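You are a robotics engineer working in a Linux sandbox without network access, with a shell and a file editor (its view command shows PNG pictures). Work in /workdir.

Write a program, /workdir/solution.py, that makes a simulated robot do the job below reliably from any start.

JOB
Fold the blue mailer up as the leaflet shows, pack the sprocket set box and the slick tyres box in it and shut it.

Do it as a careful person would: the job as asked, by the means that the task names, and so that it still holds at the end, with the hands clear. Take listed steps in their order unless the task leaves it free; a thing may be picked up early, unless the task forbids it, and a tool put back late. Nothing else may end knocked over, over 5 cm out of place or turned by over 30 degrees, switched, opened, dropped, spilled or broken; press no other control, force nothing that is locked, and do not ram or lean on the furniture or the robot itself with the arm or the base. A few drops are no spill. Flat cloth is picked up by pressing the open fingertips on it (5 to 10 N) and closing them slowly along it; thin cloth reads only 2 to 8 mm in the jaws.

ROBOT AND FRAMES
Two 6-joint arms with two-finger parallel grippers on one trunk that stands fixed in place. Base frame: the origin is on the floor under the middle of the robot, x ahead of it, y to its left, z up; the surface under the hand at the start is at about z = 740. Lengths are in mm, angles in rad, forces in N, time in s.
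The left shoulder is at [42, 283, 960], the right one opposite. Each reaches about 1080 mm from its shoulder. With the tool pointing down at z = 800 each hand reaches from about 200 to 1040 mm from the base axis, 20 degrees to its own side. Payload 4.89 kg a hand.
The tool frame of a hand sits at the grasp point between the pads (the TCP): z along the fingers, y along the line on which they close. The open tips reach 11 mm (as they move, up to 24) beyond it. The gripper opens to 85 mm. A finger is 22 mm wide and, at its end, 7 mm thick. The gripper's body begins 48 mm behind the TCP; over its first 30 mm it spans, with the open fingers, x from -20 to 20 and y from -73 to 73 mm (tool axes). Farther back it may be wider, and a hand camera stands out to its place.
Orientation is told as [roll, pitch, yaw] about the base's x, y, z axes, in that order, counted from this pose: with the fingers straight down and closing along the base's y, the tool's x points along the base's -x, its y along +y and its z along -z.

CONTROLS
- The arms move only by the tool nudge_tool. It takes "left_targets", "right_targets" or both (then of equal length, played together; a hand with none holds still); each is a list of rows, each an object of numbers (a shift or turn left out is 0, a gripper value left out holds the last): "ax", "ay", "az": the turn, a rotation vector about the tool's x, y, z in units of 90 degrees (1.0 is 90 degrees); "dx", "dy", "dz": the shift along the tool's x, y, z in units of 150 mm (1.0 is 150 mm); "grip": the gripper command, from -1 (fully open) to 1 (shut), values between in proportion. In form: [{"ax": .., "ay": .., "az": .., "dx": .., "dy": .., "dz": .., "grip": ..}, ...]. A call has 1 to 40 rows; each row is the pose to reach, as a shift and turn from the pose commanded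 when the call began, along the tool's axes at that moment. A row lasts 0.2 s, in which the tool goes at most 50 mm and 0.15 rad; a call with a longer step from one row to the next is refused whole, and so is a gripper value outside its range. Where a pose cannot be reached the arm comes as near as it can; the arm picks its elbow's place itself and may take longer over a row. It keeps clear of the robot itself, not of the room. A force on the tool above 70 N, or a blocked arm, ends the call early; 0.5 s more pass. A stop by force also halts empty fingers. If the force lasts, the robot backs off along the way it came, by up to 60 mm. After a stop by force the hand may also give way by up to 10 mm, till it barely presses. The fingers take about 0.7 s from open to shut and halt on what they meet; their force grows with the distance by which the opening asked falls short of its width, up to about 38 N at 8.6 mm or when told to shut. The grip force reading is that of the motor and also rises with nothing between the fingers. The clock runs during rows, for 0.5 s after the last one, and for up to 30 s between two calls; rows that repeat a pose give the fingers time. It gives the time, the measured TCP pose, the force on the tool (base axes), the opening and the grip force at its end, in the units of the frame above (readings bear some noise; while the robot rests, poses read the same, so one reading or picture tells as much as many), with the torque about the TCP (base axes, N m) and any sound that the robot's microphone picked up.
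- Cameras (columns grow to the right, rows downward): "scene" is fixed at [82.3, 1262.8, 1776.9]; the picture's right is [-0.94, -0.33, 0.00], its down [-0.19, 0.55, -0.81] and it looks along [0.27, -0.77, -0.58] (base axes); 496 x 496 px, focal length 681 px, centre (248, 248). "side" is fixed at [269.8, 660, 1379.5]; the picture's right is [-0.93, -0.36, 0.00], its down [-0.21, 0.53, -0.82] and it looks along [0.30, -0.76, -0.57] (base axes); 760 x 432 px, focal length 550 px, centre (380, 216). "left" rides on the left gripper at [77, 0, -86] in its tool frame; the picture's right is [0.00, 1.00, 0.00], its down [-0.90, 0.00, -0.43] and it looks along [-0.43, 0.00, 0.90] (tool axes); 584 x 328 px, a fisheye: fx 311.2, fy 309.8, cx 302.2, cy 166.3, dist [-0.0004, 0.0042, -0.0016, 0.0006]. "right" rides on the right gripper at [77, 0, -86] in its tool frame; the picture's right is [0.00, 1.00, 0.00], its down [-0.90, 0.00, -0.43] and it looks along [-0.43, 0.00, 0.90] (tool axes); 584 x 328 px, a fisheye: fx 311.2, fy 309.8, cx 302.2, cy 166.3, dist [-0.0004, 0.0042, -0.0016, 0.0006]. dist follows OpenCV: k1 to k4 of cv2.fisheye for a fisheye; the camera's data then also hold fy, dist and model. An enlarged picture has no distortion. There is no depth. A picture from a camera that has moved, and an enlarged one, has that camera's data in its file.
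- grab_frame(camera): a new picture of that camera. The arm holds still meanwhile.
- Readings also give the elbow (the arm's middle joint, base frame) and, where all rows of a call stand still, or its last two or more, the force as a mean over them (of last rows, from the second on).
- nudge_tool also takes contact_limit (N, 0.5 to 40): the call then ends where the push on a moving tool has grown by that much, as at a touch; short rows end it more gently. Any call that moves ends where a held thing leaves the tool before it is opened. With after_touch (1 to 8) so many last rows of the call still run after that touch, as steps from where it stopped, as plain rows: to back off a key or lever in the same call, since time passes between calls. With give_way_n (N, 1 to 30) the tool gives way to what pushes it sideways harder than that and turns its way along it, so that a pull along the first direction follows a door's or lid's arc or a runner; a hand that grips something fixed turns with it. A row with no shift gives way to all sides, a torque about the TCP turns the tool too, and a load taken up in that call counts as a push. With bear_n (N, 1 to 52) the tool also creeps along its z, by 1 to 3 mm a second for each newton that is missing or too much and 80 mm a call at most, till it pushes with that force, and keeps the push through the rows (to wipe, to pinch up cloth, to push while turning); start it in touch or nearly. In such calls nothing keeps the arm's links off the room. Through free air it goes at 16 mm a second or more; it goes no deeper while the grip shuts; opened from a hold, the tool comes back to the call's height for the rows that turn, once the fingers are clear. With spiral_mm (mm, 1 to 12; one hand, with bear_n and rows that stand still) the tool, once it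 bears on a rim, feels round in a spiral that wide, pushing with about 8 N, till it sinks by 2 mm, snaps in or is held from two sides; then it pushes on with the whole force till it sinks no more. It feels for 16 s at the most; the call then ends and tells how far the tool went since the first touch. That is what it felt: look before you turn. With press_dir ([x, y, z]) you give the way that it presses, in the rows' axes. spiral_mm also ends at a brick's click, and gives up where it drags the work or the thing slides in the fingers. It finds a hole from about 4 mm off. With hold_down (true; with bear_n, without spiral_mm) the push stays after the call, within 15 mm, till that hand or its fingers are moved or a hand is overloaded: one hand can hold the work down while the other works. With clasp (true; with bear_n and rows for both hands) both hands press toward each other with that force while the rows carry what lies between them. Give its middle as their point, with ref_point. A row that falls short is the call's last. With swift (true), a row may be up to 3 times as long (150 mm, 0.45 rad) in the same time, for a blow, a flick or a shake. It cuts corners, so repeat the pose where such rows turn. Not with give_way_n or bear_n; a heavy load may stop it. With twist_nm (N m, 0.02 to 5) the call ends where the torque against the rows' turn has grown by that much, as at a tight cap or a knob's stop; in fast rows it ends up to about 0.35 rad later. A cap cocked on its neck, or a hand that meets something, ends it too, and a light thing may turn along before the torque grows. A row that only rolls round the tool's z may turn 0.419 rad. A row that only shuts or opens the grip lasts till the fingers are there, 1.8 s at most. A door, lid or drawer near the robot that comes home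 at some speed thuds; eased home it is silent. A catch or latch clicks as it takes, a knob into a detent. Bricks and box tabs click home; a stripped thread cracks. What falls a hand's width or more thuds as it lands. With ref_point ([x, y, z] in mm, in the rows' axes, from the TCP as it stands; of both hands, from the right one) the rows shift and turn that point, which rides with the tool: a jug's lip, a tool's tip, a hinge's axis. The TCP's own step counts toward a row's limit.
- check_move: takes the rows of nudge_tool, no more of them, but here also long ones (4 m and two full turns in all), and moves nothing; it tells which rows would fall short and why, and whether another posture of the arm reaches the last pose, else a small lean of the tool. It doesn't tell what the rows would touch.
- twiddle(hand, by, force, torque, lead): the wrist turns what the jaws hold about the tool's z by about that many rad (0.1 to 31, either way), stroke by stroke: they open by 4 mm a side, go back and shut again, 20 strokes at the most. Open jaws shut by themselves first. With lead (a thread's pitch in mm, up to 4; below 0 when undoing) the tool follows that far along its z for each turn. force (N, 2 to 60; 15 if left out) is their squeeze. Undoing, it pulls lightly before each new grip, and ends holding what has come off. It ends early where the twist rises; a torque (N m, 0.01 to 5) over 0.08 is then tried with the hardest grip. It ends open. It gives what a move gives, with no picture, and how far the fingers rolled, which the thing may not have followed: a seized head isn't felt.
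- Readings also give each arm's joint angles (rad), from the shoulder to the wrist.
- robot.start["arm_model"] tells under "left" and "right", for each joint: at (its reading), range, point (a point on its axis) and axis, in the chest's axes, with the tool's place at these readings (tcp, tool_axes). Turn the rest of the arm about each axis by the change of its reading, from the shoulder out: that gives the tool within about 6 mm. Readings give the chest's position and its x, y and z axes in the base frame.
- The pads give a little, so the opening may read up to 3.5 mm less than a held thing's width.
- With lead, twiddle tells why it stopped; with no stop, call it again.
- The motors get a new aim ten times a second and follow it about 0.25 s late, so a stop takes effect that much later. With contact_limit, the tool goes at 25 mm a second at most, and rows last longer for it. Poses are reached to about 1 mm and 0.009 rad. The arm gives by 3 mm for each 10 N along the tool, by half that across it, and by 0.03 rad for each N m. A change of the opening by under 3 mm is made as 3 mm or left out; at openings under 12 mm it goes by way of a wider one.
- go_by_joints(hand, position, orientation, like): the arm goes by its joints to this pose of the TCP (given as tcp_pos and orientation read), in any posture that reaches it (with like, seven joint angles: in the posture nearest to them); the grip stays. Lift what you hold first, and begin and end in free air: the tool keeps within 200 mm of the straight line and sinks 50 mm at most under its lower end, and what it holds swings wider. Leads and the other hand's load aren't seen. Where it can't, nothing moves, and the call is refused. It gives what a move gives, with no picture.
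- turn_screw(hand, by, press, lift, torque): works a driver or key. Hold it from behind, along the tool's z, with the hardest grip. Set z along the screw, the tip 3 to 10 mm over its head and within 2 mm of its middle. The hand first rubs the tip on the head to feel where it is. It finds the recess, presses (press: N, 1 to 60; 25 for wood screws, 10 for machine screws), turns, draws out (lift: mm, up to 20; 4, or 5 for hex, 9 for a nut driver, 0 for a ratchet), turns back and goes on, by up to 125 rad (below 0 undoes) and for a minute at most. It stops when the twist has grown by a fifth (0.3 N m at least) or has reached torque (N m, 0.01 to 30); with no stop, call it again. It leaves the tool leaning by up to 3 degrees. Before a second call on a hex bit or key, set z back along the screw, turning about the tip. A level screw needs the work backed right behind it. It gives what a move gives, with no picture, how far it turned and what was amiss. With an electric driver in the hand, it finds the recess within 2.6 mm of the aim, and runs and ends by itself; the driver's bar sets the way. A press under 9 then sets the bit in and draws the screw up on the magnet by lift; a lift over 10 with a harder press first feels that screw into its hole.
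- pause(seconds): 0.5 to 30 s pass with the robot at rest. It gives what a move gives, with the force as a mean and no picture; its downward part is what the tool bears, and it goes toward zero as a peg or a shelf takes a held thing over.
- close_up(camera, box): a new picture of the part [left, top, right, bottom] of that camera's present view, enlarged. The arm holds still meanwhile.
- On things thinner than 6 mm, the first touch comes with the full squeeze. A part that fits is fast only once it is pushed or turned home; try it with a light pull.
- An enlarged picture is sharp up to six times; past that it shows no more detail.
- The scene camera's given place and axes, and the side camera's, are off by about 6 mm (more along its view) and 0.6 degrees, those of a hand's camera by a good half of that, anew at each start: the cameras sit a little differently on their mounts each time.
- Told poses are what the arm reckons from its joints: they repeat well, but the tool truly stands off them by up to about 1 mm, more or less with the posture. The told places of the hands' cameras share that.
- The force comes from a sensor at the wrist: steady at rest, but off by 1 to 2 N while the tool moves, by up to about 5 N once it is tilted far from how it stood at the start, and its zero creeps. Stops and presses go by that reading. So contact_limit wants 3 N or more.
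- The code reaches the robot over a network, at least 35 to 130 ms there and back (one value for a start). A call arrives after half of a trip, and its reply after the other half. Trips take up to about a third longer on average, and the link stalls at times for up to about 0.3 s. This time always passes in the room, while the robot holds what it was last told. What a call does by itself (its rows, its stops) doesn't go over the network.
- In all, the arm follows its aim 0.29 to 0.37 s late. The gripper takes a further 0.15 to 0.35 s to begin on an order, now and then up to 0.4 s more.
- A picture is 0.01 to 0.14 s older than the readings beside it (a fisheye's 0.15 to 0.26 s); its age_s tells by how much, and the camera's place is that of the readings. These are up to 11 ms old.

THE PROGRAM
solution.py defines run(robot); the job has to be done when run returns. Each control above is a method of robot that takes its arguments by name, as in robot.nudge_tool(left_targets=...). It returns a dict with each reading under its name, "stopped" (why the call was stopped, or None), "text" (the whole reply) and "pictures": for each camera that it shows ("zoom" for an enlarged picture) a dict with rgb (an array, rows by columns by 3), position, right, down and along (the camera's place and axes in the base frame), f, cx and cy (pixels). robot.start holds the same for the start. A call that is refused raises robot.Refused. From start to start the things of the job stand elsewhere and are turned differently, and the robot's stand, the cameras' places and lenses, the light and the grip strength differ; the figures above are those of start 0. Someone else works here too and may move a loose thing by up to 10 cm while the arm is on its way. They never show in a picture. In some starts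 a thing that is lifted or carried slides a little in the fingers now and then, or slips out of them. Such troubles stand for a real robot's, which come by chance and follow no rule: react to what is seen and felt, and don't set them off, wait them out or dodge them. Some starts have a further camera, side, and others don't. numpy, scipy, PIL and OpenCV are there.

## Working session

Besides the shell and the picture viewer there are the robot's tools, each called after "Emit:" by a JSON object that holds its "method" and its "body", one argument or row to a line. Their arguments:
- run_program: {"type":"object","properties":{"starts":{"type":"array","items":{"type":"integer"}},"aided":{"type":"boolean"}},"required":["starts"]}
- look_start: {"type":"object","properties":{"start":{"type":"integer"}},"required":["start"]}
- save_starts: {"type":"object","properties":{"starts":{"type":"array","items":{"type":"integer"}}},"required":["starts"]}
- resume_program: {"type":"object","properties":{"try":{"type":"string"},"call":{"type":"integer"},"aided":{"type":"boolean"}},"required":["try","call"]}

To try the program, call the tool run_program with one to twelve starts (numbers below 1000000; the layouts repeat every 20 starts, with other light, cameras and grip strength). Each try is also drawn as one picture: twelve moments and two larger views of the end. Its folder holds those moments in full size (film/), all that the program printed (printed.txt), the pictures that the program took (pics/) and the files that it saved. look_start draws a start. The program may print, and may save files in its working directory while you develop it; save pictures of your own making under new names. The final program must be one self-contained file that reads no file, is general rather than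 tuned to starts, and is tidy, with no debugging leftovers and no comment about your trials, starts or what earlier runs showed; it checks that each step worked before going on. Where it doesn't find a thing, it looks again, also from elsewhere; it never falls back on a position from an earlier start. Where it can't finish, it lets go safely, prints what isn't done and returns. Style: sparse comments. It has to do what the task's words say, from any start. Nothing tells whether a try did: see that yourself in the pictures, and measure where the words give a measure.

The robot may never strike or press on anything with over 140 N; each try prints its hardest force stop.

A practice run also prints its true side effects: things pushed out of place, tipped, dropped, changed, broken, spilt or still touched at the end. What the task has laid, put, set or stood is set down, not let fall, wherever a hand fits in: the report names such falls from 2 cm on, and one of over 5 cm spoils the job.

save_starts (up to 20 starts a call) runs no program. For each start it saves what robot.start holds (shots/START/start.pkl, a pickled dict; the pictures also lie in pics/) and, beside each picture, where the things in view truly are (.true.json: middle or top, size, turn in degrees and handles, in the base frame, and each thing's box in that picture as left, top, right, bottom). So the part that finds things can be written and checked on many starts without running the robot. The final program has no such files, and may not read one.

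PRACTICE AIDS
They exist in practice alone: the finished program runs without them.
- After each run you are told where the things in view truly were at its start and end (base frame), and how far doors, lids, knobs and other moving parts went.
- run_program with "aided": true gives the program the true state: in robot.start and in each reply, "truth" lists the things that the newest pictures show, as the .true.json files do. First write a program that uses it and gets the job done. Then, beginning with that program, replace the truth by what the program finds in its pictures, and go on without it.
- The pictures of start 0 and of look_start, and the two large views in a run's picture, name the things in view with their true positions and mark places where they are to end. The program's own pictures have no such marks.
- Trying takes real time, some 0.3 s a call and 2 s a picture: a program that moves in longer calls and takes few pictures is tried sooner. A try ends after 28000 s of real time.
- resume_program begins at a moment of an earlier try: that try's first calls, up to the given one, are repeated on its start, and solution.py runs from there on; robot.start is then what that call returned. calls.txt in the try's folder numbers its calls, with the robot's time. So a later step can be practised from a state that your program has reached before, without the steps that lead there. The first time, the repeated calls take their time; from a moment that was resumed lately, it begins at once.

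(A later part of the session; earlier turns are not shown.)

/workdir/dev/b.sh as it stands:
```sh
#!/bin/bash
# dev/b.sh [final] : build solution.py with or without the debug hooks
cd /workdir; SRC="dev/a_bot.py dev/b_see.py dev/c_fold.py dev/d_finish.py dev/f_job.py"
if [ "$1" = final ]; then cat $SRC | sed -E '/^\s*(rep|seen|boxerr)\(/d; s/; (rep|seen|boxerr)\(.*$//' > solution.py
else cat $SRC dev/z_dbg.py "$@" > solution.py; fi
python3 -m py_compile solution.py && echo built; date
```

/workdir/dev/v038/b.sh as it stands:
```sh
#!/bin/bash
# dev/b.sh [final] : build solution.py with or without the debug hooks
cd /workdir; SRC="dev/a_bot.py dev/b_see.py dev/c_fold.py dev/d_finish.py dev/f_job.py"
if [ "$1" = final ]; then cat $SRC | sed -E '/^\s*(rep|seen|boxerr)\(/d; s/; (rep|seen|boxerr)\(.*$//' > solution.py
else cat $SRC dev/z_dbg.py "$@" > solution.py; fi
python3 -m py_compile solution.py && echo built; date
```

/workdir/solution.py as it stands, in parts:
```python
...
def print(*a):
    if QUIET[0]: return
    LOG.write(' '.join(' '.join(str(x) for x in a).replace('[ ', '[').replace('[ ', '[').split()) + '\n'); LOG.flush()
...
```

```bash
cd /workdir && for f in $(grep -l "box: stopped in row" runs/*/log.txt); do echo $f; grep -B2 -A4 "box: stopped in row" $f | grep -E "^grip|true|stopped in|  box|^box" | cut -c1-110; done; head -5 runs/045_start51137/calls.txt; for s in 51137 51522 52034; do grep -n -B2 -A1 "held thing" runs/045_start$s/calls.txt | cut -c1-260 | head -20; done
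```

```text
runs/037_start24/log.txt
grip #171 t381 L[-280.6 109.7 1.1] F[0 0 1] g49.6 M[0 -2 1] -0 0
! 172 ['stopped in row 8 (left hand): the held thing left the tool; the commanded pose is now th
Packing the sprocket set box: stopped in row 8 (left hand): the held thing left the tool; the commanded pose i
! 173 ['stopped in row 1 (left hand): the held thing left the tool; the commanded pose is now th
box [533.8 196.5 -1. ] err[1.8 0.5 1. ]
runs/042_start11/log.txt
grip #215 t454 R[270.3 129.2 3.6] F[-1 0 0] g45.6 M[2 -1 1] 0 0
! 216 ['stopped in row 6 (right hand): the held thing left the tool; the commanded pose is now t
Packing the slick tyres box: stopped in row 6 (right hand): the held thing left the tool; the commanded pose i
box [510.3 -291.8 -1. ] err[0.3 0.2 1. ]
runs/047_start2/log.txt
grip #174 t405 L[-272.6 46.2 3.4] F[0 -1 3] g49.2 M[0 -1 1] 0 0
! 175 ['stopped in row 5 (left hand): the held thing left the tool; the commanded pose is now th
Packing the sprocket set box: stopped in row 5 (left hand): the held thing left the tool; the commanded pose i
true sproc [-186. 10. 8.] 1 0
true slick [395. 107. 8.] 59 0
runs/047_start4/log.txt
grip #171 t381 L[-281.4 101.1 2.7] F[0 0 0] g49.6 M[0 -1 1] 1 0
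! 172 ['stopped in row 7 (left hand): the held thing left the tool; the commanded pose is now th
Packing the sprocket set box: stopped in row 7 (left hand): the held thing left the tool; the commanded pose i
true sproc [-250. 90. 8.] -37 0
true slick [260. 154. 8.] -27 0
runs/048_start15/log.txt
grip #210 t463 R[325. 96.2 3.8] F[0 0 1] g45.5 M[1 -1 1] 0 0
! 211 ['stopped in row 8 (right hand): the held thing left the tool; the commanded pose is now t
Packing the slick tyres box: stopped in row 8 (right hand): the held thing left the tool; the commanded pose i
true sproc [33. 11. 11.] 0 180
true slick [284. 73. 8.] 63 0
1 1.9 s nudge_tool
2 2.0 s grab_frame
3 2.1 s grab_frame
4 4.2 s nudge_tool
5 4.3 s grab_frame
```

```bash
cd /workdir && dev/b.sh final && cp solution.py dev/final_049.py && mkdir -p dev/v049 && cp dev/[a-f]_{bot,see,fold,finish,job}.py dev/v049/ 2>/dev/null; ls dev/v049; grep -nE "\b(rep|seen|boxerr|open|truth|pickle|LOG)\b *\(|truth|TODO|#" solution.py; python3 -m pyflakes solution.py 2>&1 | head; python3 - <<'E'
import ast,re
s=open('/workdir/solution.py').read(); t=ast.parse(s)
for n in ast.walk(t):
    if isinstance(n,(ast.FunctionDef,ast.ClassDef)) and len(re.findall(r'\b'+n.name+r'\b',s))<2: print('unused',n.name)
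print(max(map(len,s.split('\n'))))
E
```

```text
built
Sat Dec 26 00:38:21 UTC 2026
a_bot.py
b_see.py
c_fold.py
d_finish.py
f_job.py
10:TIP = 24.0          # shut fingertips beyond the TCP
python3.13: No module named pyflakes
unused run
138
```

Emit:
{"method": "run_program", "body": {
  "starts": [83002,83123,83244,83365,83486,83507,83628,83749,83870,83991,84012,84133]
}}

```text
start 83002: the program ran to its end; ended at 551 s after 260 calls; force stops 0; side effects: none; picture: runs/049_start83002/film.png
truly, at the start (base frame, mm): blue mailer middle [433.0, -8.0, 741.0], turned -147.0 degrees; sprocket set box middle [471.0, 252.0, 749.0], turned 11.0 degrees; blue mailer inside top [435.0, -11.0, 743.0], turned -147.0 degrees; slick tyres box middle [507.0, -419.0, 749.0], turned 58.0 degrees; blue mailer tuck flap middle [563.0, -212.0, 741.0], turned to -0.0 degrees (shut 90.0, open 0.0); blue mailer left inner wall middle [588.0, 91.0, 741.0], turned to -0.0 degrees (shut 90.0, open 0.0); blue mailer left wall top middle [559.0, 73.0, 741.0], turned to -0.0 degrees (shut 90.0, open 0.0); blue mailer left front ear middle [475.0, 116.0, 741.0], turned to -0.0 degrees (shut 90.0, open 0.0); blue mailer left outer wall middle [530.0, 54.0, 741.0], turned to -0.0 degrees (shut 90.0, open 0.0); blue mailer lid middle [521.0, -147.0, 741.0], turned to -0.0 degrees (shut 90.0, open 0.0); blue mailer left lid wing middle [601.0, -96.0, 741.0], turned to 0.0 degrees (shut 90.0, open 0.0); mailer leaflet middle [864.0, -1.0, 873.0], turned -108.0 degrees; blue mailer right lid wing middle [441.0, -198.0, 741.0], turned to 0.0 degrees (shut 90.0, open 0.0); blue mailer left back ear middle [563.0, -22.0, 741.0], turned to 0.0 degrees (shut 90.0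, open 0.0); blue mailer back wall middle [478.0, -78.0, 741.0], turned to -0.0 degrees (shut 90.0, open 0.0)
truly, at the end (base frame, mm): blue mailer middle [411.0, -22.0, 741.0], turned -92.0 degrees; sprocket set box middle [420.0, -57.0, 752.0], turned -1.0 degrees; blue mailer inside top [415.0, -22.0, 743.0], turned -92.0 degrees; slick tyres box middle [419.0, 12.0, 752.0], turned -1.0 degrees; blue mailer right wall top middle [409.0, -102.0, 804.0], turned to 93.5 degrees (shut 90.0, open 0.0); blue mailer left wall top middle [414.0, 58.0, 804.0], turned to 93.7 degrees (shut 90.0, open 0.0); blue mailer right back ear middle [437.0, -103.0, 771.0], turned to 89.5 degrees (shut 90.0, open 0.0); blue mailer left outer wall middle [414.0, 61.0, 773.0], turned to 89.6 degrees (shut 90.0, open 0.0); blue mailer right outer wall middle [408.0, -106.0, 773.0], turned to 89.6 degrees (shut 90.0, open 0.0); blue mailer left back ear middle [442.0, 57.0, 771.0], turned to 89.5 degrees (shut 90.0, open 0.0); blue mailer right lid wing middle [410.0, -93.0, 779.0], turned to 93.1 degrees (shut 90.0, open 0.0); blue mailer left lid wing middle [415.0, 49.0, 779.0], turned to 93.0 degrees (shut 90.0, open 0.0); blue mailer right inner wall middle [409.0, -98.0, 773.0], turned to 85.8 degrees (shut 90.0, open 0.0); blue mailer left inner wall middle [414.0, 54.0, 773.0], turned to 85.6 degrees (shut 90.0, open 0.0); blue mailer left front ear middle [384.0, 59.0, 772.0], turned to 89.6 degrees (shut 90.0, open 0.0); blue mailer right front ear middle [379.0, -101.0, 772.0], turned to 89.4 degrees (shut 90.0, open 0.0)
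truly, parts that move: blue mailer tuck flap turns from 90 (shut) to 0 (open) degrees: -0 at the start, -0 to 124.9 on the way, 88.1 at the end; blue mailer left inner wall turns from 90 (shut) to 0 (open) degrees: -0 at the start, -0 to 108.9 on the way, 85.6 at the end; blue mailer left wall top turns from 90 (shut) to 0 (open) degrees: -0 at the start, -1.2 to 96.9 on the way, 93.7 at the end; blue mailer left front ear turns from 90 (shut) to 0 (open) degrees: -0 at the start, -30 to 156.4 on the way, 89.6 at the end; blue mailer left outer wall turns from 90 (shut) to 0 (open) degrees: -0 at the start, -0 to 90.4 on the way, 89.6 at the end; blue mailer lid turns from 90 (shut) to 0 (open) degrees: -0 at the start, -5.2 to 91.5 on the way, 91.5 at the end; blue mailer left lid wing turns from 90 (shut) to 0 (open) degrees: 0 at the start, 0 to 160.5 on the way, 93 at the end; blue mailer right lid wing turns from 90 (shut) to 0 (open) degrees: 0 at the start, -0.3 to 160.7 on the way, 93.1 at the end
Packing the slick tyres box: the fingers met something beside the slick tyres box
The mailer is folded, packed and shut.

start 83123: the program ran to its end; ended at 628 s after 299 calls; force stops 1, the hardest at 70 N; side effects: none; picture: runs/049_start83123/film.png
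truly, at the start (base frame, mm): blue mailer middle [460.0, 57.0, 741.0], turned -100.0 degrees; sprocket set box middle [528.0, 359.0, 749.0], turned 138.0 degrees; blue mailer inside top [464.0, 56.0, 743.0], turned -100.0 degrees; slick tyres box middle [587.0, -302.0, 749.0], turned -169.0 degrees; blue mailer right back ear middle [523.0, -58.0, 741.0], turned to 0.0 degrees (shut 90.0, open 0.0); blue mailer right inner wall middle [429.0, -124.0, 741.0], turned to -0.0 degrees (shut 90.0, open 0.0); blue mailer right lid wing middle [606.0, -64.0, 741.0], turned to 0.0 degrees (shut 90.0, open 0.0); blue mailer right wall top middle [435.0, -91.0, 741.0], turned to -0.0 degrees (shut 90.0, open 0.0); blue mailer right outer wall middle [441.0, -57.0, 741.0], turned to -0.0 degrees (shut 90.0, open 0.0); blue mailer back wall middle [542.0, 43.0, 741.0], turned to -0.0 degrees (shut 90.0, open 0.0); blue mailer lid middle [622.0, 29.0, 741.0], turned to -0.0 degrees (shut 90.0, open 0.0); blue mailer right front ear middle [362.0, -31.0, 741.0], turned to -0.0 degrees (shut 90.0, open 0.0); blue mailer left inner wall middle [491.0, 238.0, 741.0], turned to -0.0 degrees (shut 90.0, open 0.0); blue mailer tuck flap middle [699.0, 16.0, 741.0], turned to -0.0 degrees (shut 90.0, open 0.0); blue mailer left wall top middle [485.0, 205.0, 741.0], turned to -0.0 degrees (shut 90.0, open 0.0); blue mailer left back ear middle [558.0, 144.0, 741.0], turned to 0.0 degrees (shut 90.0, open 0.0)
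truly, at the end (base frame, mm): blue mailer middle [448.0, -70.0, 741.0], turned -91.0 degrees; sprocket set box middle [458.0, -104.0, 752.0], turned 179.0 degrees; blue mailer inside top [452.0, -70.0, 743.0], turned -91.0 degrees; slick tyres box middle [456.0, -34.0, 752.0], turned 180.0 degrees; blue mailer right wall top middle [447.0, -150.0, 804.0], turned to 93.1 degrees (shut 90.0, open 0.0); blue mailer left wall top middle [450.0, 11.0, 804.0], turned to 92.5 degrees (shut 90.0, open 0.0); blue mailer right back ear middle [475.0, -150.0, 771.0], turned to 89.5 degrees (shut 90.0, open 0.0); blue mailer right outer wall middle [447.0, -153.0, 773.0], turned to 89.6 degrees (shut 90.0, open 0.0); blue mailer right lid wing middle [449.0, -139.0, 779.0], turned to 95.3 degrees (shut 90.0, open 0.0); blue mailer left back ear middle [478.0, 10.0, 771.0], turned to 89.7 degrees (shut 90.0, open 0.0); blue mailer left outer wall middle [450.0, 14.0, 773.0], turned to 89.6 degrees (shut 90.0, open 0.0); blue mailer right inner wall middle [447.0, -146.0, 773.0], turned to 86.2 degrees (shut 90.0, open 0.0); blue mailer left lid wing middle [451.0, 0.0, 779.0], turned to 94.9 degrees (shut 90.0, open 0.0); blue mailer left inner wall middle [450.0, 7.0, 774.0], turned to 86.9 degrees (shut 90.0, open 0.0); blue mailer right front ear middle [418.0, -149.0, 772.0], turned to 89.4 degrees (shut 90.0, open 0.0); blue mailer left front ear middle [420.0, 11.0, 772.0], turned to 89.5 degrees (shut 90.0, open 0.0)
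truly, parts that move: blue mailer right back ear turns from 90 (shut) to 0 (open) degrees: 0 at the start, -23.1 to 152.6 on the way, 89.5 at the end; blue mailer right inner wall turns from 90 (shut) to 0 (open) degrees: -0 at the start, -0 to 110 on the way, 86.2 at the end; blue mailer right lid wing turns from 90 (shut) to 0 (open) degrees: 0 at the start, -0.2 to 164.3 on the way, 95.3 at the end; blue mailer right wall top turns from 90 (shut) to 0 (open) degrees: -0 at the start, -0.1 to 98.4 on the way, 93.1 at the end; blue mailer right outer wall turns from 90 (shut) to 0 (open) degrees: -0 at the start, -0 to 90.4 on the way, 89.6 at the end; blue mailer back wall turns from 90 (shut) to 0 (open) degrees: -0 at the start, -0 to 146.4 on the way, 89.5 at the end; blue mailer lid turns from 90 (shut) to 0 (open) degrees: -0 at the start, -5 to 91.5 on the way, 91.4 at the end; blue mailer right front ear turns from 90 (shut) to 0 (open) degrees: -0 at the start, -36.9 to 159.3 on the way, 89.4 at the end
Folding the back wall: stopped in row 4 (left hand): the force on the tool passed its limit at 70 N (the readings are from after the stop); the commanded pose is now the measured one
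Packing the sprocket set box: stopped in row 7 (left hand): the held thing left the tool; the commanded pose is now the measured one
Packing the sprocket set box: stopped in row 7 (left hand): the held thing left the tool; the commanded pose is now the measured one
The mailer is folded, packed and shut.

start 83244: the program ran to its end; ended at 576 s after 266 calls; force stops 0; side effects: none; picture: runs/049_start83244/film.png
truly, at the start (base frame, mm): blue mailer middle [547.0, -3.0, 741.0], turned -89.0 degrees; sprocket set box middle [643.0, 288.0, 749.0], turned 131.0 degrees; blue mailer inside top [551.0, -3.0, 743.0], turned -89.0 degrees; slick tyres box middle [682.0, -243.0, 749.0], turned -27.0 degrees; blue mailer right inner wall middle [550.0, -187.0, 741.0], turned to -0.0 degrees (shut 90.0, open 0.0); blue mailer right wall top middle [549.0, -153.0, 741.0], turned to -0.0 degrees (shut 90.0, open 0.0); blue mailer left inner wall middle [544.0, 181.0, 741.0], turned to -0.0 degrees (shut 90.0, open 0.0); blue mailer left wall top middle [545.0, 147.0, 741.0], turned to -0.0 degrees (shut 90.0, open 0.0); blue mailer right outer wall middle [549.0, -118.0, 741.0], turned to -0.0 degrees (shut 90.0, open 0.0); blue mailer left outer wall middle [545.0, 112.0, 741.0], turned to -0.0 degrees (shut 90.0, open 0.0); blue mailer left front ear middle [464.0, 98.0, 741.0], turned to -0.0 degrees (shut 90.0, open 0.0); blue mailer right front ear middle [467.0, -107.0, 741.0], turned to -0.0 degrees (shut 90.0, open 0.0); blue mailer right back ear middle [630.0, -104.0, 741.0], turned to 0.0 degrees (shut 90.0, open 0.0); blue mailer left back ear middle [627.0, 101.0, 741.0], turned to 0.0 degrees (shut 90.0, open 0.0); blue mailer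 right lid wing middle [713.0, -95.0, 741.0], turned to 0.0 degrees (shut 90.0, open 0.0); blue mailer front wall middle [464.0, -4.0, 741.0], turned to 0.0 degrees (shut 90.0, open 0.0)
truly, at the end (base frame, mm): blue mailer middle [528.0, -17.0, 741.0], turned -91.0 degrees; sprocket set box middle [537.0, -51.0, 752.0], turned -180.0 degrees; blue mailer inside top [532.0, -17.0, 743.0], turned -91.0 degrees; slick tyres box middle [535.0, 19.0, 752.0], turned 0.0 degrees; blue mailer left wall top middle [528.0, 64.0, 804.0], turned to 93.1 degrees (shut 90.0, open 0.0); blue mailer right wall top middle [527.0, -97.0, 804.0], turned to 93.8 degrees (shut 90.0, open 0.0); blue mailer right back ear middle [555.0, -97.0, 771.0], turned to 89.5 degrees (shut 90.0, open 0.0); blue mailer left back ear middle [557.0, 63.0, 771.0], turned to 89.5 degrees (shut 90.0, open 0.0); blue mailer left outer wall middle [528.0, 67.0, 773.0], turned to 89.6 degrees (shut 90.0, open 0.0); blue mailer right outer wall middle [527.0, -100.0, 773.0], turned to 89.6 degrees (shut 90.0, open 0.0); blue mailer left lid wing middle [530.0, 54.0, 779.0], turned to 92.3 degrees (shut 90.0, open 0.0); blue mailer right lid wing middle [528.0, -87.0, 779.0], turned to 93.2 degrees (shut 90.0, open 0.0); blue mailer left inner wall middle [528.0, 60.0, 773.0], turned to 86.3 degrees (shut 90.0, open 0.0); blue mailer right inner wall middle [527.0, -93.0, 773.0], turned to 85.6 degrees (shut 90.0, open 0.0); blue mailer left front ear middle [499.0, 64.0, 772.0], turned to 89.4 degrees (shut 90.0, open 0.0); blue mailer right front ear middle [498.0, -96.0, 772.0], turned to 89.7 degrees (shut 90.0, open 0.0)
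truly, parts that move: blue mailer right inner wall turns from 90 (shut) to 0 (open) degrees: -0 at the start, -0 to 108.7 on the way, 85.6 at the end; blue mailer right wall top turns from 90 (shut) to 0 (open) degrees: -0 at the start, -1.3 to 98 on the way, 93.8 at the end; blue mailer left inner wall turns from 90 (shut) to 0 (open) degrees: -0 at the start, -0 to 108.9 on the way, 86.3 at the end; blue mailer left wall top turns from 90 (shut) to 0 (open) degrees: -0 at the start, -0 to 98.5 on the way, 93.1 at the end; blue mailer right outer wall turns from 90 (shut) to 0 (open) degrees: -0 at the start, -0 to 90.5 on the way, 89.6 at the end; blue mailer left outer wall turns from 90 (shut) to 0 (open) degrees: -0 at the start, -0 to 90.4 on the way, 89.6 at the end; blue mailer left front ear turns from 90 (shut) to 0 (open) degrees: -0 at the start, -41 to 156.5 on the way, 89.4 at the end; blue mailer right front ear turns from 90 (shut) to 0 (open) degrees: -0 at the start, -41 to 159.1 on the way, 89.7 at the end
Packing the sprocket set box: stopped in row 6 (left hand): the held thing left the tool; the commanded pose is now the measured one
The mailer is folded, packed and shut.

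start 83365: the program ran to its end; ended at 540 s after 251 calls; force stops 0; side effects: none; picture: runs/049_start83365/film.png
truly, at the start (base frame, mm): blue mailer middle [534.0, 90.0, 741.0], turned -112.0 degrees; sprocket set box middle [636.0, 382.0, 749.0], turned -43.0 degrees; blue mailer inside top [538.0, 89.0, 743.0], turned -112.0 degrees; slick tyres box middle [626.0, -325.0, 749.0], turned 13.0 degrees; blue mailer right back ear middle [571.0, -36.0, 741.0], turned to 0.0 degrees (shut 90.0, open 0.0); blue mailer right lid wing middle [650.0, -60.0, 741.0], turned to 0.0 degrees (shut 90.0, open 0.0); blue mailer right inner wall middle [465.0, -80.0, 741.0], turned to -0.0 degrees (shut 90.0, open 0.0); blue mailer right wall top middle [478.0, -49.0, 741.0], turned to -0.0 degrees (shut 90.0, open 0.0); blue mailer right outer wall middle [491.0, -16.0, 741.0], turned to -0.0 degrees (shut 90.0, open 0.0); blue mailer lid middle [686.0, 28.0, 741.0], turned to -0.0 degrees (shut 90.0, open 0.0); blue mailer back wall middle [611.0, 59.0, 741.0], turned to -0.0 degrees (shut 90.0, open 0.0); blue mailer left inner wall middle [603.0, 260.0, 741.0], turned to -0.0 degrees (shut 90.0, open 0.0); blue mailer left wall top middle [591.0, 229.0, 741.0], turned to -0.0 degrees (shut 90.0, open 0.0); blue mailer left front ear middle [497.0, 216.0, 741.0], turned to -0.0 degrees (shut 90.0, open 0.0); blue mailer left outer wall middle [577.0, 197.0, 741.0], turned to -0.0 degrees (shut 90.0, open 0.0); blue mailer right front ear middle [420.0, 26.0, 741.0], turned to -0.0 degrees (shut 90.0, open 0.0)
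truly, at the end (base frame, mm): blue mailer middle [524.0, -1.0, 741.0], turned -92.0 degrees; sprocket set box middle [533.0, -36.0, 752.0], turned -2.0 degrees; blue mailer inside top [528.0, -1.0, 743.0], turned -92.0 degrees; slick tyres box middle [532.0, 34.0, 752.0], turned -1.0 degrees; blue mailer right wall top middle [522.0, -81.0, 804.0], turned to 93.6 degrees (shut 90.0, open 0.0); blue mailer left wall top middle [526.0, 79.0, 804.0], turned to 93.9 degrees (shut 90.0, open 0.0); blue mailer right back ear middle [550.0, -82.0, 771.0], turned to 89.5 degrees (shut 90.0, open 0.0); blue mailer right outer wall middle [522.0, -85.0, 773.0], turned to 89.6 degrees (shut 90.0, open 0.0); blue mailer left back ear middle [554.0, 78.0, 771.0], turned to 89.6 degrees (shut 90.0, open 0.0); blue mailer left outer wall middle [526.0, 82.0, 773.0], turned to 89.6 degrees (shut 90.0, open 0.0); blue mailer right lid wing middle [523.0, -72.0, 779.0], turned to 94.0 degrees (shut 90.0, open 0.0); blue mailer left lid wing middle [527.0, 70.0, 779.0], turned to 92.5 degrees (shut 90.0, open 0.0); blue mailer right inner wall middle [522.0, -78.0, 773.0], turned to 85.8 degrees (shut 90.0, open 0.0); blue mailer left inner wall middle [526.0, 75.0, 773.0], turned to 85.4 degrees (shut 90.0, open 0.0); blue mailer left front ear middle [497.0, 80.0, 772.0], turned to 89.7 degrees (shut 90.0, open 0.0); blue mailer right front ear middle [492.0, -81.0, 772.0], turned to 89.4 degrees (shut 90.0, open 0.0)
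truly, parts that move: blue mailer right back ear turns from 90 (shut) to 0 (open) degrees: 0 at the start, -18.4 to 152.8 on the way, 89.5 at the end; blue mailer right lid wing turns from 90 (shut) to 0 (open) degrees: 0 at the start, -0.5 to 161.9 on the way, 94 at the end; blue mailer right inner wall turns from 90 (shut) to 0 (open) degrees: -0 at the start, -0 to 108.5 on the way, 85.8 at the end; blue mailer right wall top turns from 90 (shut) to 0 (open) degrees: -0 at the start, -0 to 98.5 on the way, 93.6 at the end; blue mailer right outer wall turns from 90 (shut) to 0 (open) degrees: -0 at the start, -0 to 90.4 on the way, 89.6 at the end; blue mailer lid turns from 90 (shut) to 0 (open) degrees: -0 at the start, -5 to 91.5 on the way, 91.4 at the end; blue mailer back wall turns from 90 (shut) to 0 (open) degrees: -0 at the start, -0 to 144.6 on the way, 89.4 at the end; blue mailer left inner wall turns from 90 (shut) to 0 (open) degrees: -0 at the start, -0 to 109.4 on the way, 85.4 at the end
The mailer is folded, packed and shut.

start 83486: the program ran to its end; ended at 529 s after 250 calls; force stops 0; side effects: none; picture: runs/049_start83486/film.png
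truly, at the start (base frame, mm): blue mailer middle [582.0, -37.0, 741.0], turned -106.0 degrees; sprocket set box middle [617.0, 266.0, 749.0], turned 63.0 degrees; blue mailer inside top [585.0, -38.0, 743.0], turned -106.0 degrees; slick tyres box middle [609.0, -387.0, 749.0], turned 21.0 degrees; blue mailer left inner wall middle [633.0, 140.0, 741.0], turned to -0.0 degrees (shut 90.0, open 0.0); blue mailer left wall top middle [623.0, 107.0, 741.0], turned to -0.0 degrees (shut 90.0, open 0.0); blue mailer left outer wall middle [614.0, 74.0, 741.0], turned to -0.0 degrees (shut 90.0, open 0.0); blue mailer right lid wing middle [713.0, -174.0, 741.0], turned to 0.0 degrees (shut 90.0, open 0.0); blue mailer left back ear middle [688.0, 39.0, 741.0], turned to 0.0 degrees (shut 90.0, open 0.0); blue mailer right back ear middle [631.0, -158.0, 741.0], turned to 0.0 degrees (shut 90.0, open 0.0); blue mailer left front ear middle [532.0, 85.0, 741.0], turned to -0.0 degrees (shut 90.0, open 0.0); blue mailer right inner wall middle [531.0, -213.0, 741.0], turned to -0.0 degrees (shut 90.0, open 0.0); blue mailer right wall top middle [540.0, -180.0, 741.0], turned to -0.0 degrees (shut 90.0, open 0.0); blue mailer left lid wing middle [766.0, 9.0, 741.0], turned to 0.0 degrees (shut 90.0, open 0.0); blue mailer right outer wall middle [550.0, -147.0, 741.0], turned to -0.0 degrees (shut 90.0, open 0.0); blue mailer lid middle [740.0, -82.0, 741.0], turned to -0.0 degrees (shut 90.0, open 0.0)
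truly, at the end (base frame, mm): blue mailer middle [542.0, -30.0, 741.0], turned -90.0 degrees; sprocket set box middle [552.0, -67.0, 752.0], turned 0.0 degrees; blue mailer inside top [546.0, -30.0, 743.0], turned -90.0 degrees; slick tyres box middle [550.0, 3.0, 752.0], turned 0.0 degrees; blue mailer right wall top middle [541.0, -110.0, 804.0], turned to 93.8 degrees (shut 90.0, open 0.0); blue mailer left wall top middle [543.0, 51.0, 804.0], turned to 93.8 degrees (shut 90.0, open 0.0); blue mailer right back ear middle [570.0, -110.0, 771.0], turned to 89.5 degrees (shut 90.0, open 0.0); blue mailer right outer wall middle [541.0, -113.0, 773.0], turned to 89.6 degrees (shut 90.0, open 0.0); blue mailer left back ear middle [571.0, 50.0, 771.0], turned to 89.8 degrees (shut 90.0, open 0.0); blue mailer right lid wing middle [543.0, -100.0, 779.0], turned to 93.0 degrees (shut 90.0, open 0.0); blue mailer left outer wall middle [543.0, 54.0, 773.0], turned to 89.6 degrees (shut 90.0, open 0.0); blue mailer left lid wing middle [544.0, 41.0, 779.0], turned to 93.5 degrees (shut 90.0, open 0.0); blue mailer right inner wall middle [541.0, -106.0, 773.0], turned to 85.6 degrees (shut 90.0, open 0.0); blue mailer left inner wall middle [543.0, 47.0, 773.0], turned to 85.6 degrees (shut 90.0, open 0.0); blue mailer right front ear middle [512.0, -109.0, 772.0], turned to 89.4 degrees (shut 90.0, open 0.0); blue mailer left front ear middle [513.0, 51.0, 772.0], turned to 89.7 degrees (shut 90.0, open 0.0)
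truly, parts that move: blue mailer left inner wall turns from 90 (shut) to 0 (open) degrees: -0 at the start, -0 to 109.9 on the way, 85.6 at the end; blue mailer left wall top turns from 90 (shut) to 0 (open) degrees: -0 at the start, -1.6 to 97.2 on the way, 93.8 at the end; blue mailer left outer wall turns from 90 (shut) to 0 (open) degrees: -0 at the start, -0.1 to 90.4 on the way, 89.6 at the end; blue mailer right lid wing turns from 90 (shut) to 0 (open) degrees: 0 at the start, -0.3 to 160.5 on the way, 93 at the end; blue mailer left back ear turns from 90 (shut) to 0 (open) degrees: 0 at the start, -17.4 to 160.4 on the way, 89.8 at the end; blue mailer right back ear turns from 90 (shut) to 0 (open) degrees: 0 at the start, -17.4 to 153.3 on the way, 89.5 at the end; blue mailer left front ear turns from 90 (shut) to 0 (open) degrees: -0 at the start, -44.8 to 159 on the way, 89.7 at the end; blue mailer right inner wall turns from 90 (shut) to 0 (open) degrees: -0 at the start, -0 to 108.5 on the way, 85.6 at the end
The mailer is folded, packed and shut.

start 83507: the program ran to its end; ended at 540 s after 250 calls; force stops 0; side effects: none; picture: runs/049_start83507/film.png
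truly, at the start (base frame, mm): blue mailer middle [479.0, 65.0, 741.0], turned -67.0 degrees; sprocket set box middle [546.0, 364.0, 749.0], turned -58.0 degrees; blue mailer inside top [483.0, 67.0, 743.0], turned -67.0 degrees; slick tyres box middle [547.0, -229.0, 749.0], turned 112.0 degrees; blue mailer left inner wall middle [409.0, 235.0, 741.0], turned to -0.0 degrees (shut 90.0, open 0.0); blue mailer left back ear middle [515.0, 191.0, 741.0], turned to 0.0 degrees (shut 90.0, open 0.0); blue mailer left wall top middle [422.0, 203.0, 741.0], turned to -0.0 degrees (shut 90.0, open 0.0); blue mailer left lid wing middle [595.0, 216.0, 741.0], turned to 0.0 degrees (shut 90.0, open 0.0); blue mailer right inner wall middle [550.0, -105.0, 741.0], turned to -0.0 degrees (shut 90.0, open 0.0); blue mailer left outer wall middle [435.0, 171.0, 741.0], turned to -0.0 degrees (shut 90.0, open 0.0); blue mailer right wall top middle [537.0, -73.0, 741.0], turned to -0.0 degrees (shut 90.0, open 0.0); blue mailer right outer wall middle [524.0, -41.0, 741.0], turned to -0.0 degrees (shut 90.0, open 0.0); blue mailer right front ear middle [444.0, -61.0, 741.0], turned to -0.0 degrees (shut 90.0, open 0.0); blue mailer right back ear middle [594.0, 2.0, 741.0], turned to 0.0 degrees (shut 90.0, open 0.0); blue mailer left front ear middle [365.0, 128.0, 741.0], turned to -0.0 degrees (shut 90.0, open 0.0); blue mailer back wall middle [556.0, 97.0, 741.0], turned to -0.0 degrees (shut 90.0, open 0.0)
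truly, at the end (base frame, mm): blue mailer middle [467.0, 69.0, 741.0], turned -89.0 degrees; sprocket set box middle [477.0, 32.0, 752.0], turned 1.0 degrees; blue mailer inside top [471.0, 69.0, 743.0], turned -89.0 degrees; slick tyres box middle [474.0, 102.0, 752.0], turned -179.0 degrees; blue mailer right wall top middle [468.0, -11.0, 804.0], turned to 93.8 degrees (shut 90.0, open 0.0); blue mailer left wall top middle [466.0, 149.0, 804.0], turned to 94.1 degrees (shut 90.0, open 0.0); blue mailer right back ear middle [496.0, -11.0, 771.0], turned to 89.7 degrees (shut 90.0, open 0.0); blue mailer right outer wall middle [468.0, -15.0, 773.0], turned to 89.6 degrees (shut 90.0, open 0.0); blue mailer left back ear middle [494.0, 149.0, 771.0], turned to 89.5 degrees (shut 90.0, open 0.0); blue mailer right lid wing middle [469.0, -2.0, 779.0], turned to 92.0 degrees (shut 90.0, open 0.0); blue mailer left outer wall middle [466.0, 152.0, 773.0], turned to 89.6 degrees (shut 90.0, open 0.0); blue mailer left lid wing middle [468.0, 140.0, 779.0], turned to 92.9 degrees (shut 90.0, open 0.0); blue mailer right inner wall middle [467.0, -8.0, 773.0], turned to 85.6 degrees (shut 90.0, open 0.0); blue mailer left inner wall middle [466.0, 145.0, 773.0], turned to 85.3 degrees (shut 90.0, open 0.0); blue mailer right front ear middle [438.0, -11.0, 772.0], turned to 89.7 degrees (shut 90.0, open 0.0); blue mailer left front ear middle [437.0, 149.0, 772.0], turned to 89.4 degrees (shut 90.0, open 0.0)
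truly, parts that move: blue mailer left inner wall turns from 90 (shut) to 0 (open) degrees: -0 at the start, -0 to 109.9 on the way, 85.3 at the end; blue mailer left back ear turns from 90 (shut) to 0 (open) degrees: 0 at the start, -19.9 to 153 on the way, 89.5 at the end; blue mailer left wall top turns from 90 (shut) to 0 (open) degrees: -0 at the start, -0 to 98.4 on the way, 94.1 at the end; blue mailer left lid wing turns from 90 (shut) to 0 (open) degrees: 0 at the start, -0.3 to 160.1 on the way, 92.9 at the end; blue mailer right inner wall turns from 90 (shut) to 0 (open) degrees: -0 at the start, -0 to 109.8 on the way, 85.6 at the end; blue mailer left outer wall turns from 90 (shut) to 0 (open) degrees: -0 at the start, -0 to 90.4 on the way, 89.6 at the end; blue mailer right wall top turns from 90 (shut) to 0 (open) degrees: -0 at the start, -1.3 to 97.6 on the way, 93.8 at the end; blue mailer right outer wall turns from 90 (shut) to 0 (open) degrees: -0 at the start, -0 to 90.5 on the way, 89.6 at the end
The mailer is folded, packed and shut.

start 83628: the program ran to its end; ended at 553 s after 256 calls; force stops 0; side effects: none; picture: runs/049_start83628/film.png
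truly, at the start (base frame, mm): blue mailer middle [533.0, -76.0, 741.0], turned -116.0 degrees; sprocket set box middle [668.0, 300.0, 749.0], turned 177.0 degrees; blue mailer inside top [537.0, -78.0, 743.0], turned -116.0 degrees; slick tyres box middle [655.0, -363.0, 749.0], turned -95.0 degrees; blue mailer right lid wing middle [640.0, -233.0, 741.0], turned to 0.0 degrees (shut 90.0, open 0.0); blue mailer right back ear middle [562.0, -204.0, 741.0], turned to 0.0 degrees (shut 90.0, open 0.0); blue mailer right inner wall middle [454.0, -242.0, 741.0], turned to -0.0 degrees (shut 90.0, open 0.0); blue mailer right wall top middle [468.0, -211.0, 741.0], turned to -0.0 degrees (shut 90.0, open 0.0); blue mailer left inner wall middle [612.0, 90.0, 741.0], turned to -0.0 degrees (shut 90.0, open 0.0); blue mailer right outer wall middle [483.0, -180.0, 741.0], turned to -0.0 degrees (shut 90.0, open 0.0); blue mailer left wall top middle [598.0, 59.0, 741.0], turned to -0.0 degrees (shut 90.0, open 0.0); blue mailer lid middle [681.0, -147.0, 741.0], turned to -0.0 degrees (shut 90.0, open 0.0); blue mailer left outer wall middle [583.0, 28.0, 741.0], turned to -0.0 degrees (shut 90.0, open 0.0); blue mailer back wall middle [608.0, -112.0, 741.0], turned to -0.0 degrees (shut 90.0, open 0.0); blue mailer left front ear middle [504.0, 52.0, 741.0], turned to -0.0 degrees (shut 90.0, open 0.0); blue mailer tuck flap middle [751.0, -180.0, 741.0], turned to -0.0 degrees (shut 90.0, open 0.0)
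truly, at the end (base frame, mm): blue mailer middle [525.0, -2.0, 741.0], turned -91.0 degrees; sprocket set box middle [534.0, -37.0, 752.0], turned 180.0 degrees; blue mailer inside top [529.0, -2.0, 743.0], turned -91.0 degrees; slick tyres box middle [533.0, 33.0, 752.0], turned 179.0 degrees; blue mailer left wall top middle [526.0, 78.0, 804.0], turned to 93.9 degrees (shut 90.0, open 0.0); blue mailer right wall top middle [523.0, -82.0, 804.0], turned to 93.2 degrees (shut 90.0, open 0.0); blue mailer right back ear middle [552.0, -82.0, 771.0], turned to 89.5 degrees (shut 90.0, open 0.0); blue mailer left back ear middle [554.0, 78.0, 771.0], turned to 89.7 degrees (shut 90.0, open 0.0); blue mailer left outer wall middle [526.0, 82.0, 773.0], turned to 89.6 degrees (shut 90.0, open 0.0); blue mailer right outer wall middle [523.0, -85.0, 773.0], turned to 89.6 degrees (shut 90.0, open 0.0); blue mailer left lid wing middle [527.0, 69.0, 779.0], turned to 93.8 degrees (shut 90.0, open 0.0); blue mailer right lid wing middle [525.0, -73.0, 779.0], turned to 93.2 degrees (shut 90.0, open 0.0); blue mailer left inner wall middle [526.0, 75.0, 773.0], turned to 85.4 degrees (shut 90.0, open 0.0); blue mailer right inner wall middle [523.0, -78.0, 773.0], turned to 86.2 degrees (shut 90.0, open 0.0); blue mailer left front ear middle [497.0, 79.0, 772.0], turned to 89.8 degrees (shut 90.0, open 0.0); blue mailer right front ear middle [494.0, -82.0, 772.0], turned to 89.4 degrees (shut 90.0, open 0.0)
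truly, parts that move: blue mailer right lid wing turns from 90 (shut) to 0 (open) degrees: 0 at the start, -0.4 to 160.9 on the way, 93.2 at the end; blue mailer right back ear turns from 90 (shut) to 0 (open) degrees: 0 at the start, -15.9 to 152.9 on the way, 89.5 at the end; blue mailer right inner wall turns from 90 (shut) to 0 (open) degrees: -0 at the start, -0 to 109.8 on the way, 86.2 at the end; blue mailer right wall top turns from 90 (shut) to 0 (open) degrees: -0 at the start, -0 to 98.5 on the way, 93.2 at the end; blue mailer left inner wall turns from 90 (shut) to 0 (open) degrees: -0 at the start, -0 to 110.1 on the way, 85.4 at the end; blue mailer right outer wall turns from 90 (shut) to 0 (open) degrees: -0 at the start, -0 to 90.4 on the way, 89.6 at the end; blue mailer left wall top turns from 90 (shut) to 0 (open) degrees: -0 at the start, -1.6 to 98 on the way, 93.9 at the end; blue mailer lid turns from 90 (shut) to 0 (open) degrees: -0 at the start, -5 to 91.5 on the way, 91.4 at the end
The mailer is folded, packed and shut.

start 83749: the program ran to its end; ended at 537 s after 250 calls; force stops 0; side effects: none; picture: runs/049_start83749/film.png
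truly, at the start (base frame, mm): blue mailer middle [417.0, 36.0, 741.0], turned -96.0 degrees; sprocket set box middle [529.0, 348.0, 749.0], turned 32.0 degrees; blue mailer inside top [421.0, 36.0, 743.0], turned -96.0 degrees; slick tyres box middle [518.0, -338.0, 749.0], turned -150.0 degrees; blue mailer left lid wing middle [590.0, 114.0, 741.0], turned to 0.0 degrees (shut 90.0, open 0.0); blue mailer left inner wall middle [435.0, 219.0, 741.0], turned to -0.0 degrees (shut 90.0, open 0.0); blue mailer left back ear middle [508.0, 130.0, 741.0], turned to 0.0 degrees (shut 90.0, open 0.0); blue mailer left wall top middle [432.0, 186.0, 741.0], turned to -0.0 degrees (shut 90.0, open 0.0); blue mailer right inner wall middle [398.0, -146.0, 741.0], turned to -0.0 degrees (shut 90.0, open 0.0); blue mailer right back ear middle [488.0, -74.0, 741.0], turned to 0.0 degrees (shut 90.0, open 0.0); blue mailer right wall top middle [402.0, -113.0, 741.0], turned to -0.0 degrees (shut 90.0, open 0.0); blue mailer right lid wing middle [571.0, -75.0, 741.0], turned to 0.0 degrees (shut 90.0, open 0.0); blue mailer left outer wall middle [428.0, 151.0, 741.0], turned to -0.0 degrees (shut 90.0, open 0.0); blue mailer right outer wall middle [405.0, -78.0, 741.0], turned to -0.0 degrees (shut 90.0, open 0.0); blue mailer lid middle [580.0, 20.0, 741.0], turned to -0.0 degrees (shut 90.0, open 0.0); blue mailer back wall middle [500.0, 28.0, 741.0], turned to -0.0 degrees (shut 90.0, open 0.0)
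truly, at the end (base frame, mm): blue mailer middle [417.0, 4.0, 741.0], turned -89.0 degrees; sprocket set box middle [428.0, -31.0, 752.0], turned 2.0 degrees; blue mailer inside top [421.0, 4.0, 743.0], turned -89.0 degrees; slick tyres box middle [424.0, 38.0, 752.0], turned -178.0 degrees; blue mailer right wall top middle [418.0, -76.0, 804.0], turned to 93.9 degrees (shut 90.0, open 0.0); blue mailer left wall top middle [416.0, 84.0, 804.0], turned to 94.0 degrees (shut 90.0, open 0.0); blue mailer right back ear middle [446.0, -76.0, 771.0], turned to 89.5 degrees (shut 90.0, open 0.0); blue mailer left back ear middle [445.0, 84.0, 771.0], turned to 89.8 degrees (shut 90.0, open 0.0); blue mailer right outer wall middle [418.0, -79.0, 773.0], turned to 89.6 degrees (shut 90.0, open 0.0); blue mailer left outer wall middle [416.0, 88.0, 773.0], turned to 89.6 degrees (shut 90.0, open 0.0); blue mailer right lid wing middle [419.0, -67.0, 779.0], turned to 92.7 degrees (shut 90.0, open 0.0); blue mailer left lid wing middle [418.0, 75.0, 779.0], turned to 93.3 degrees (shut 90.0, open 0.0); blue mailer right inner wall middle [418.0, -72.0, 773.0], turned to 85.5 degrees (shut 90.0, open 0.0); blue mailer left inner wall middle [416.0, 81.0, 773.0], turned to 85.3 degrees (shut 90.0, open 0.0); blue mailer right front ear middle [389.0, -76.0, 772.0], turned to 89.4 degrees (shut 90.0, open 0.0); blue mailer left front ear middle [387.0, 84.0, 772.0], turned to 89.5 degrees (shut 90.0, open 0.0)
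truly, parts that move: blue mailer left lid wing turns from 90 (shut) to 0 (open) degrees: 0 at the start, -0.3 to 160.7 on the way, 93.3 at the end; blue mailer left inner wall turns from 90 (shut) to 0 (open) degrees: -0 at the start, -0 to 109.2 on the way, 85.3 at the end; blue mailer left back ear turns from 90 (shut) to 0 (open) degrees: 0 at the start, -18.7 to 162.6 on the way, 89.8 at the end; blue mailer left wall top turns from 90 (shut) to 0 (open) degrees: -0 at the start, -1.2 to 94.8 on the way, 94 at the end; blue mailer right inner wall turns from 90 (shut) to 0 (open) degrees: -0 at the start, -0 to 107.5 on the way, 85.5 at the end; blue mailer right back ear turns from 90 (shut) to 0 (open) degrees: 0 at the start, -18.7 to 152.3 on the way, 89.5 at the end; blue mailer right wall top turns from 90 (shut) to 0 (open) degrees: -0 at the start, -0 to 98.2 on the way, 93.9 at the end; blue mailer right lid wing turns from 90 (shut) to 0 (open) degrees: 0 at the start, 0 to 160 on the way, 92.7 at the end
The mailer is folded, packed and shut.

start 83870: the program ran to its end; ended at 547 s after 250 calls; force stops 0; side effects: none; picture: runs/049_start83870/film.png
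truly, at the start (base frame, mm): blue mailer middle [585.0, -39.0, 741.0], turned -73.0 degrees; sprocket set box middle [637.0, 231.0, 749.0], turned -15.0 degrees; blue mailer inside top [589.0, -38.0, 743.0], turned -73.0 degrees; slick tyres box middle [688.0, -467.0, 749.0], turned 73.0 degrees; blue mailer left inner wall middle [531.0, 137.0, 741.0], turned to -0.0 degrees (shut 90.0, open 0.0); blue mailer left wall top middle [541.0, 105.0, 741.0], turned to -0.0 degrees (shut 90.0, open 0.0); blue mailer left back ear middle [633.0, 83.0, 741.0], turned to 0.0 degrees (shut 90.0, open 0.0); blue mailer left outer wall middle [551.0, 71.0, 741.0], turned to -0.0 degrees (shut 90.0, open 0.0); blue mailer left lid wing middle [714.0, 100.0, 741.0], turned to 0.0 degrees (shut 90.0, open 0.0); blue mailer right inner wall middle [638.0, -215.0, 741.0], turned to -0.0 degrees (shut 90.0, open 0.0); blue mailer left front ear middle [477.0, 36.0, 741.0], turned to -0.0 degrees (shut 90.0, open 0.0); blue mailer right front ear middle [536.0, -161.0, 741.0], turned to -0.0 degrees (shut 90.0, open 0.0); blue mailer right wall top middle [628.0, -182.0, 741.0], turned to -0.0 degrees (shut 90.0, open 0.0); blue mailer right outer wall middle [618.0, -149.0, 741.0], turned to -0.0 degrees (shut 90.0, open 0.0); blue mailer back wall middle [664.0, -15.0, 741.0], turned to -0.0 degrees (shut 90.0, open 0.0); blue mailer lid middle [742.0, 9.0, 741.0], turned to -0.0 degrees (shut 90.0, open 0.0)
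truly, at the end (base frame, mm): blue mailer middle [552.0, -51.0, 741.0], turned -90.0 degrees; sprocket set box middle [563.0, -85.0, 752.0], turned 0.0 degrees; blue mailer inside top [556.0, -51.0, 743.0], turned -90.0 degrees; slick tyres box middle [559.0, -15.0, 752.0], turned 1.0 degrees; blue mailer right wall top middle [553.0, -131.0, 804.0], turned to 94.0 degrees (shut 90.0, open 0.0); blue mailer left wall top middle [552.0, 29.0, 804.0], turned to 93.4 degrees (shut 90.0, open 0.0); blue mailer right back ear middle [581.0, -131.0, 771.0], turned to 89.9 degrees (shut 90.0, open 0.0); blue mailer right outer wall middle [553.0, -135.0, 773.0], turned to 89.6 degrees (shut 90.0, open 0.0); blue mailer left back ear middle [580.0, 29.0, 771.0], turned to 89.5 degrees (shut 90.0, open 0.0); blue mailer left outer wall middle [552.0, 32.0, 773.0], turned to 89.6 degrees (shut 90.0, open 0.0); blue mailer right lid wing middle [554.0, -122.0, 779.0], turned to 93.8 degrees (shut 90.0, open 0.0); blue mailer left lid wing middle [554.0, 20.0, 779.0], turned to 92.2 degrees (shut 90.0, open 0.0); blue mailer right inner wall middle [553.0, -128.0, 773.0], turned to 85.3 degrees (shut 90.0, open 0.0); blue mailer left inner wall middle [552.0, 25.0, 773.0], turned to 86.0 degrees (shut 90.0, open 0.0); blue mailer right front ear middle [523.0, -131.0, 772.0], turned to 89.7 degrees (shut 90.0, open 0.0); blue mailer left front ear middle [523.0, 29.0, 772.0], turned to 89.4 degrees (shut 90.0, open 0.0)
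truly, parts that move: blue mailer left inner wall turns from 90 (shut) to 0 (open) degrees: -0 at the start, -0 to 108.6 on the way, 86 at the end; blue mailer left wall top turns from 90 (shut) to 0 (open) degrees: -0 at the start, -0 to 98.5 on the way, 93.4 at the end; blue mailer left back ear turns from 90 (shut) to 0 (open) degrees: 0 at the start, -18.7 to 152.2 on the way, 89.5 at the end; blue mailer left outer wall turns from 90 (shut) to 0 (open) degrees: -0 at the start, -0 to 90.4 on the way, 89.6 at the end; blue mailer left lid wing turns from 90 (shut) to 0 (open) degrees: 0 at the start, -0.4 to 158.7 on the way, 92.2 at the end; blue mailer right inner wall turns from 90 (shut) to 0 (open) degrees: -0 at the start, -0 to 109.7 on the way, 85.3 at the end; blue mailer left front ear turns from 90 (shut) to 0 (open) degrees: -0 at the start, -48 to 157.7 on the way, 89.4 at the end; blue mailer right front ear turns from 90 (shut) to 0 (open) degrees: -0 at the start, -48 to 157.6 on the way, 89.7 at the end
The mailer is folded, packed and shut.

start 83991: the program ran to its end; ended at 537 s after 252 calls; force stops 0; side effects: none; picture: runs/049_start83991/film.png
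truly, at the start (base frame, mm): blue mailer middle [461.0, 38.0, 741.0], turned 175.0 degrees; sprocket set box middle [449.0, 312.0, 749.0], turned -26.0 degrees; blue mailer inside top [461.0, 34.0, 743.0], turned 175.0 degrees; slick tyres box middle [523.0, -304.0, 749.0], turned 178.0 degrees; blue mailer left front ear middle [571.0, 109.0, 741.0], turned to -0.0 degrees (shut 90.0, open 0.0); blue mailer front wall middle [469.0, 120.0, 741.0], turned to 0.0 degrees (shut 90.0, open 0.0); blue mailer left lid wing middle [540.0, -135.0, 741.0], turned to 0.0 degrees (shut 90.0, open 0.0); mailer leaflet middle [840.0, -20.0, 873.0], turned -90.0 degrees; blue mailer left back ear middle [555.0, -53.0, 741.0], turned to 0.0 degrees (shut 90.0, open 0.0); blue mailer left outer wall middle [576.0, 27.0, 741.0], turned to -0.0 degrees (shut 90.0, open 0.0); blue mailer left wall top middle [610.0, 24.0, 741.0], turned to -0.0 degrees (shut 90.0, open 0.0); blue mailer tuck flap middle [438.0, -203.0, 741.0], turned to -0.0 degrees (shut 90.0, open 0.0); blue mailer right front ear middle [367.0, 129.0, 741.0], turned to -0.0 degrees (shut 90.0, open 0.0); blue mailer left inner wall middle [644.0, 20.0, 741.0], turned to -0.0 degrees (shut 90.0, open 0.0); blue mailer lid middle [445.0, -126.0, 741.0], turned to -0.0 degrees (shut 90.0, open 0.0); blue mailer back wall middle [453.0, -45.0, 741.0], turned to -0.0 degrees (shut 90.0, open 0.0)
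truly, at the end (base frame, mm): blue mailer middle [431.0, -30.0, 741.0], turned -93.0 degrees; sprocket set box middle [440.0, -65.0, 752.0], turned -3.0 degrees; blue mailer inside top [435.0, -30.0, 743.0], turned -93.0 degrees; slick tyres box middle [440.0, 5.0, 752.0], turned 178.0 degrees; blue mailer left wall top middle [435.0, 50.0, 804.0], turned to 94.1 degrees (shut 90.0, open 0.0); blue mailer right wall top middle [427.0, -110.0, 804.0], turned to 94.0 degrees (shut 90.0, open 0.0); blue mailer right back ear middle [455.0, -111.0, 771.0], turned to 89.5 degrees (shut 90.0, open 0.0); blue mailer left outer wall middle [435.0, 53.0, 773.0], turned to 89.6 degrees (shut 90.0, open 0.0); blue mailer right outer wall middle [427.0, -113.0, 773.0], turned to 89.6 degrees (shut 90.0, open 0.0); blue mailer left back ear middle [463.0, 49.0, 771.0], turned to 89.5 degrees (shut 90.0, open 0.0); blue mailer right lid wing middle [429.0, -101.0, 779.0], turned to 93.1 degrees (shut 90.0, open 0.0); blue mailer left lid wing middle [436.0, 40.0, 779.0], turned to 94.2 degrees (shut 90.0, open 0.0); blue mailer left inner wall middle [435.0, 46.0, 773.0], turned to 85.2 degrees (shut 90.0, open 0.0); blue mailer right inner wall middle [427.0, -106.0, 773.0], turned to 85.3 degrees (shut 90.0, open 0.0); blue mailer left front ear middle [406.0, 51.0, 772.0], turned to 89.5 degrees (shut 90.0, open 0.0); blue mailer right front ear middle [398.0, -109.0, 772.0], turned to 89.4 degrees (shut 90.0, open 0.0)
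truly, parts that move: blue mailer left front ear turns from 90 (shut) to 0 (open) degrees: -0 at the start, -45.3 to 156.7 on the way, 89.5 at the end; blue mailer front wall turns from 90 (shut) to 0 (open) degrees: 0 at the start, 0 to 151.3 on the way, 89.2 at the end; blue mailer left lid wing turns from 90 (shut) to 0 (open) degrees: 0 at the start, -0.3 to 162.6 on the way, 94.2 at the end; blue mailer left back ear turns from 90 (shut) to 0 (open) degrees: 0 at the start, -15.7 to 158.7 on the way, 89.5 at the end; blue mailer left outer wall turns from 90 (shut) to 0 (open) degrees: -0 at the start, -0.2 to 90.4 on the way, 89.6 at the end; blue mailer left wall top turns from 90 (shut) to 0 (open) degrees: -0 at the start, -1.5 to 97.7 on the way, 94.1 at the end; blue mailer tuck flap turns from 90 (shut) to 0 (open) degrees: -0 at the start, -0 to 125 on the way, 88.1 at the end; blue mailer right front ear turns from 90 (shut) to 0 (open) degrees: -0 at the start, -45.3 to 157.9 on the way, 89.4 at the end
The mailer is folded, packed and shut.

start 84012: the program ran to its end; ended at 460 s after 227 calls; force stops 0; side effects: none; picture: runs/049_start84012/film.png
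truly, at the start (base frame, mm): blue mailer middle [386.0, 12.0, 741.0], turned -40.0 degrees; sprocket set box middle [469.0, 325.0, 749.0], turned -51.0 degrees; blue mailer inside top [389.0, 15.0, 743.0], turned -40.0 degrees; slick tyres box middle [455.0, -304.0, 749.0], turned 134.0 degrees; blue mailer right inner wall middle [527.0, -106.0, 741.0], turned to -0.0 degrees (shut 90.0, open 0.0); blue mailer tuck flap middle [542.0, 198.0, 741.0], turned to -0.0 degrees (shut 90.0, open 0.0); blue mailer right wall top middle [501.0, -84.0, 741.0], turned to -0.0 degrees (shut 90.0, open 0.0); blue mailer right outer wall middle [475.0, -62.0, 741.0], turned to -0.0 degrees (shut 90.0, open 0.0); blue mailer right front ear middle [413.0, -117.0, 741.0], turned to -0.0 degrees (shut 90.0, open 0.0); blue mailer lid middle [492.0, 138.0, 741.0], turned to -0.0 degrees (shut 90.0, open 0.0); blue mailer right lid wing middle [565.0, 77.0, 741.0], turned to 0.0 degrees (shut 90.0, open 0.0); blue mailer right back ear middle [517.0, 9.0, 741.0], turned to 0.0 degrees (shut 90.0, open 0.0); blue mailer left lid wing middle [419.0, 199.0, 741.0], turned to 0.0 degrees (shut 90.0, open 0.0); mailer leaflet middle [868.0, -37.0, 873.0], turned -85.0 degrees; blue mailer back wall middle [440.0, 76.0, 741.0], turned to -0.0 degrees (shut 90.0, open 0.0); blue mailer front wall middle [333.0, -52.0, 741.0], turned to 0.0 degrees (shut 90.0, open 0.0)
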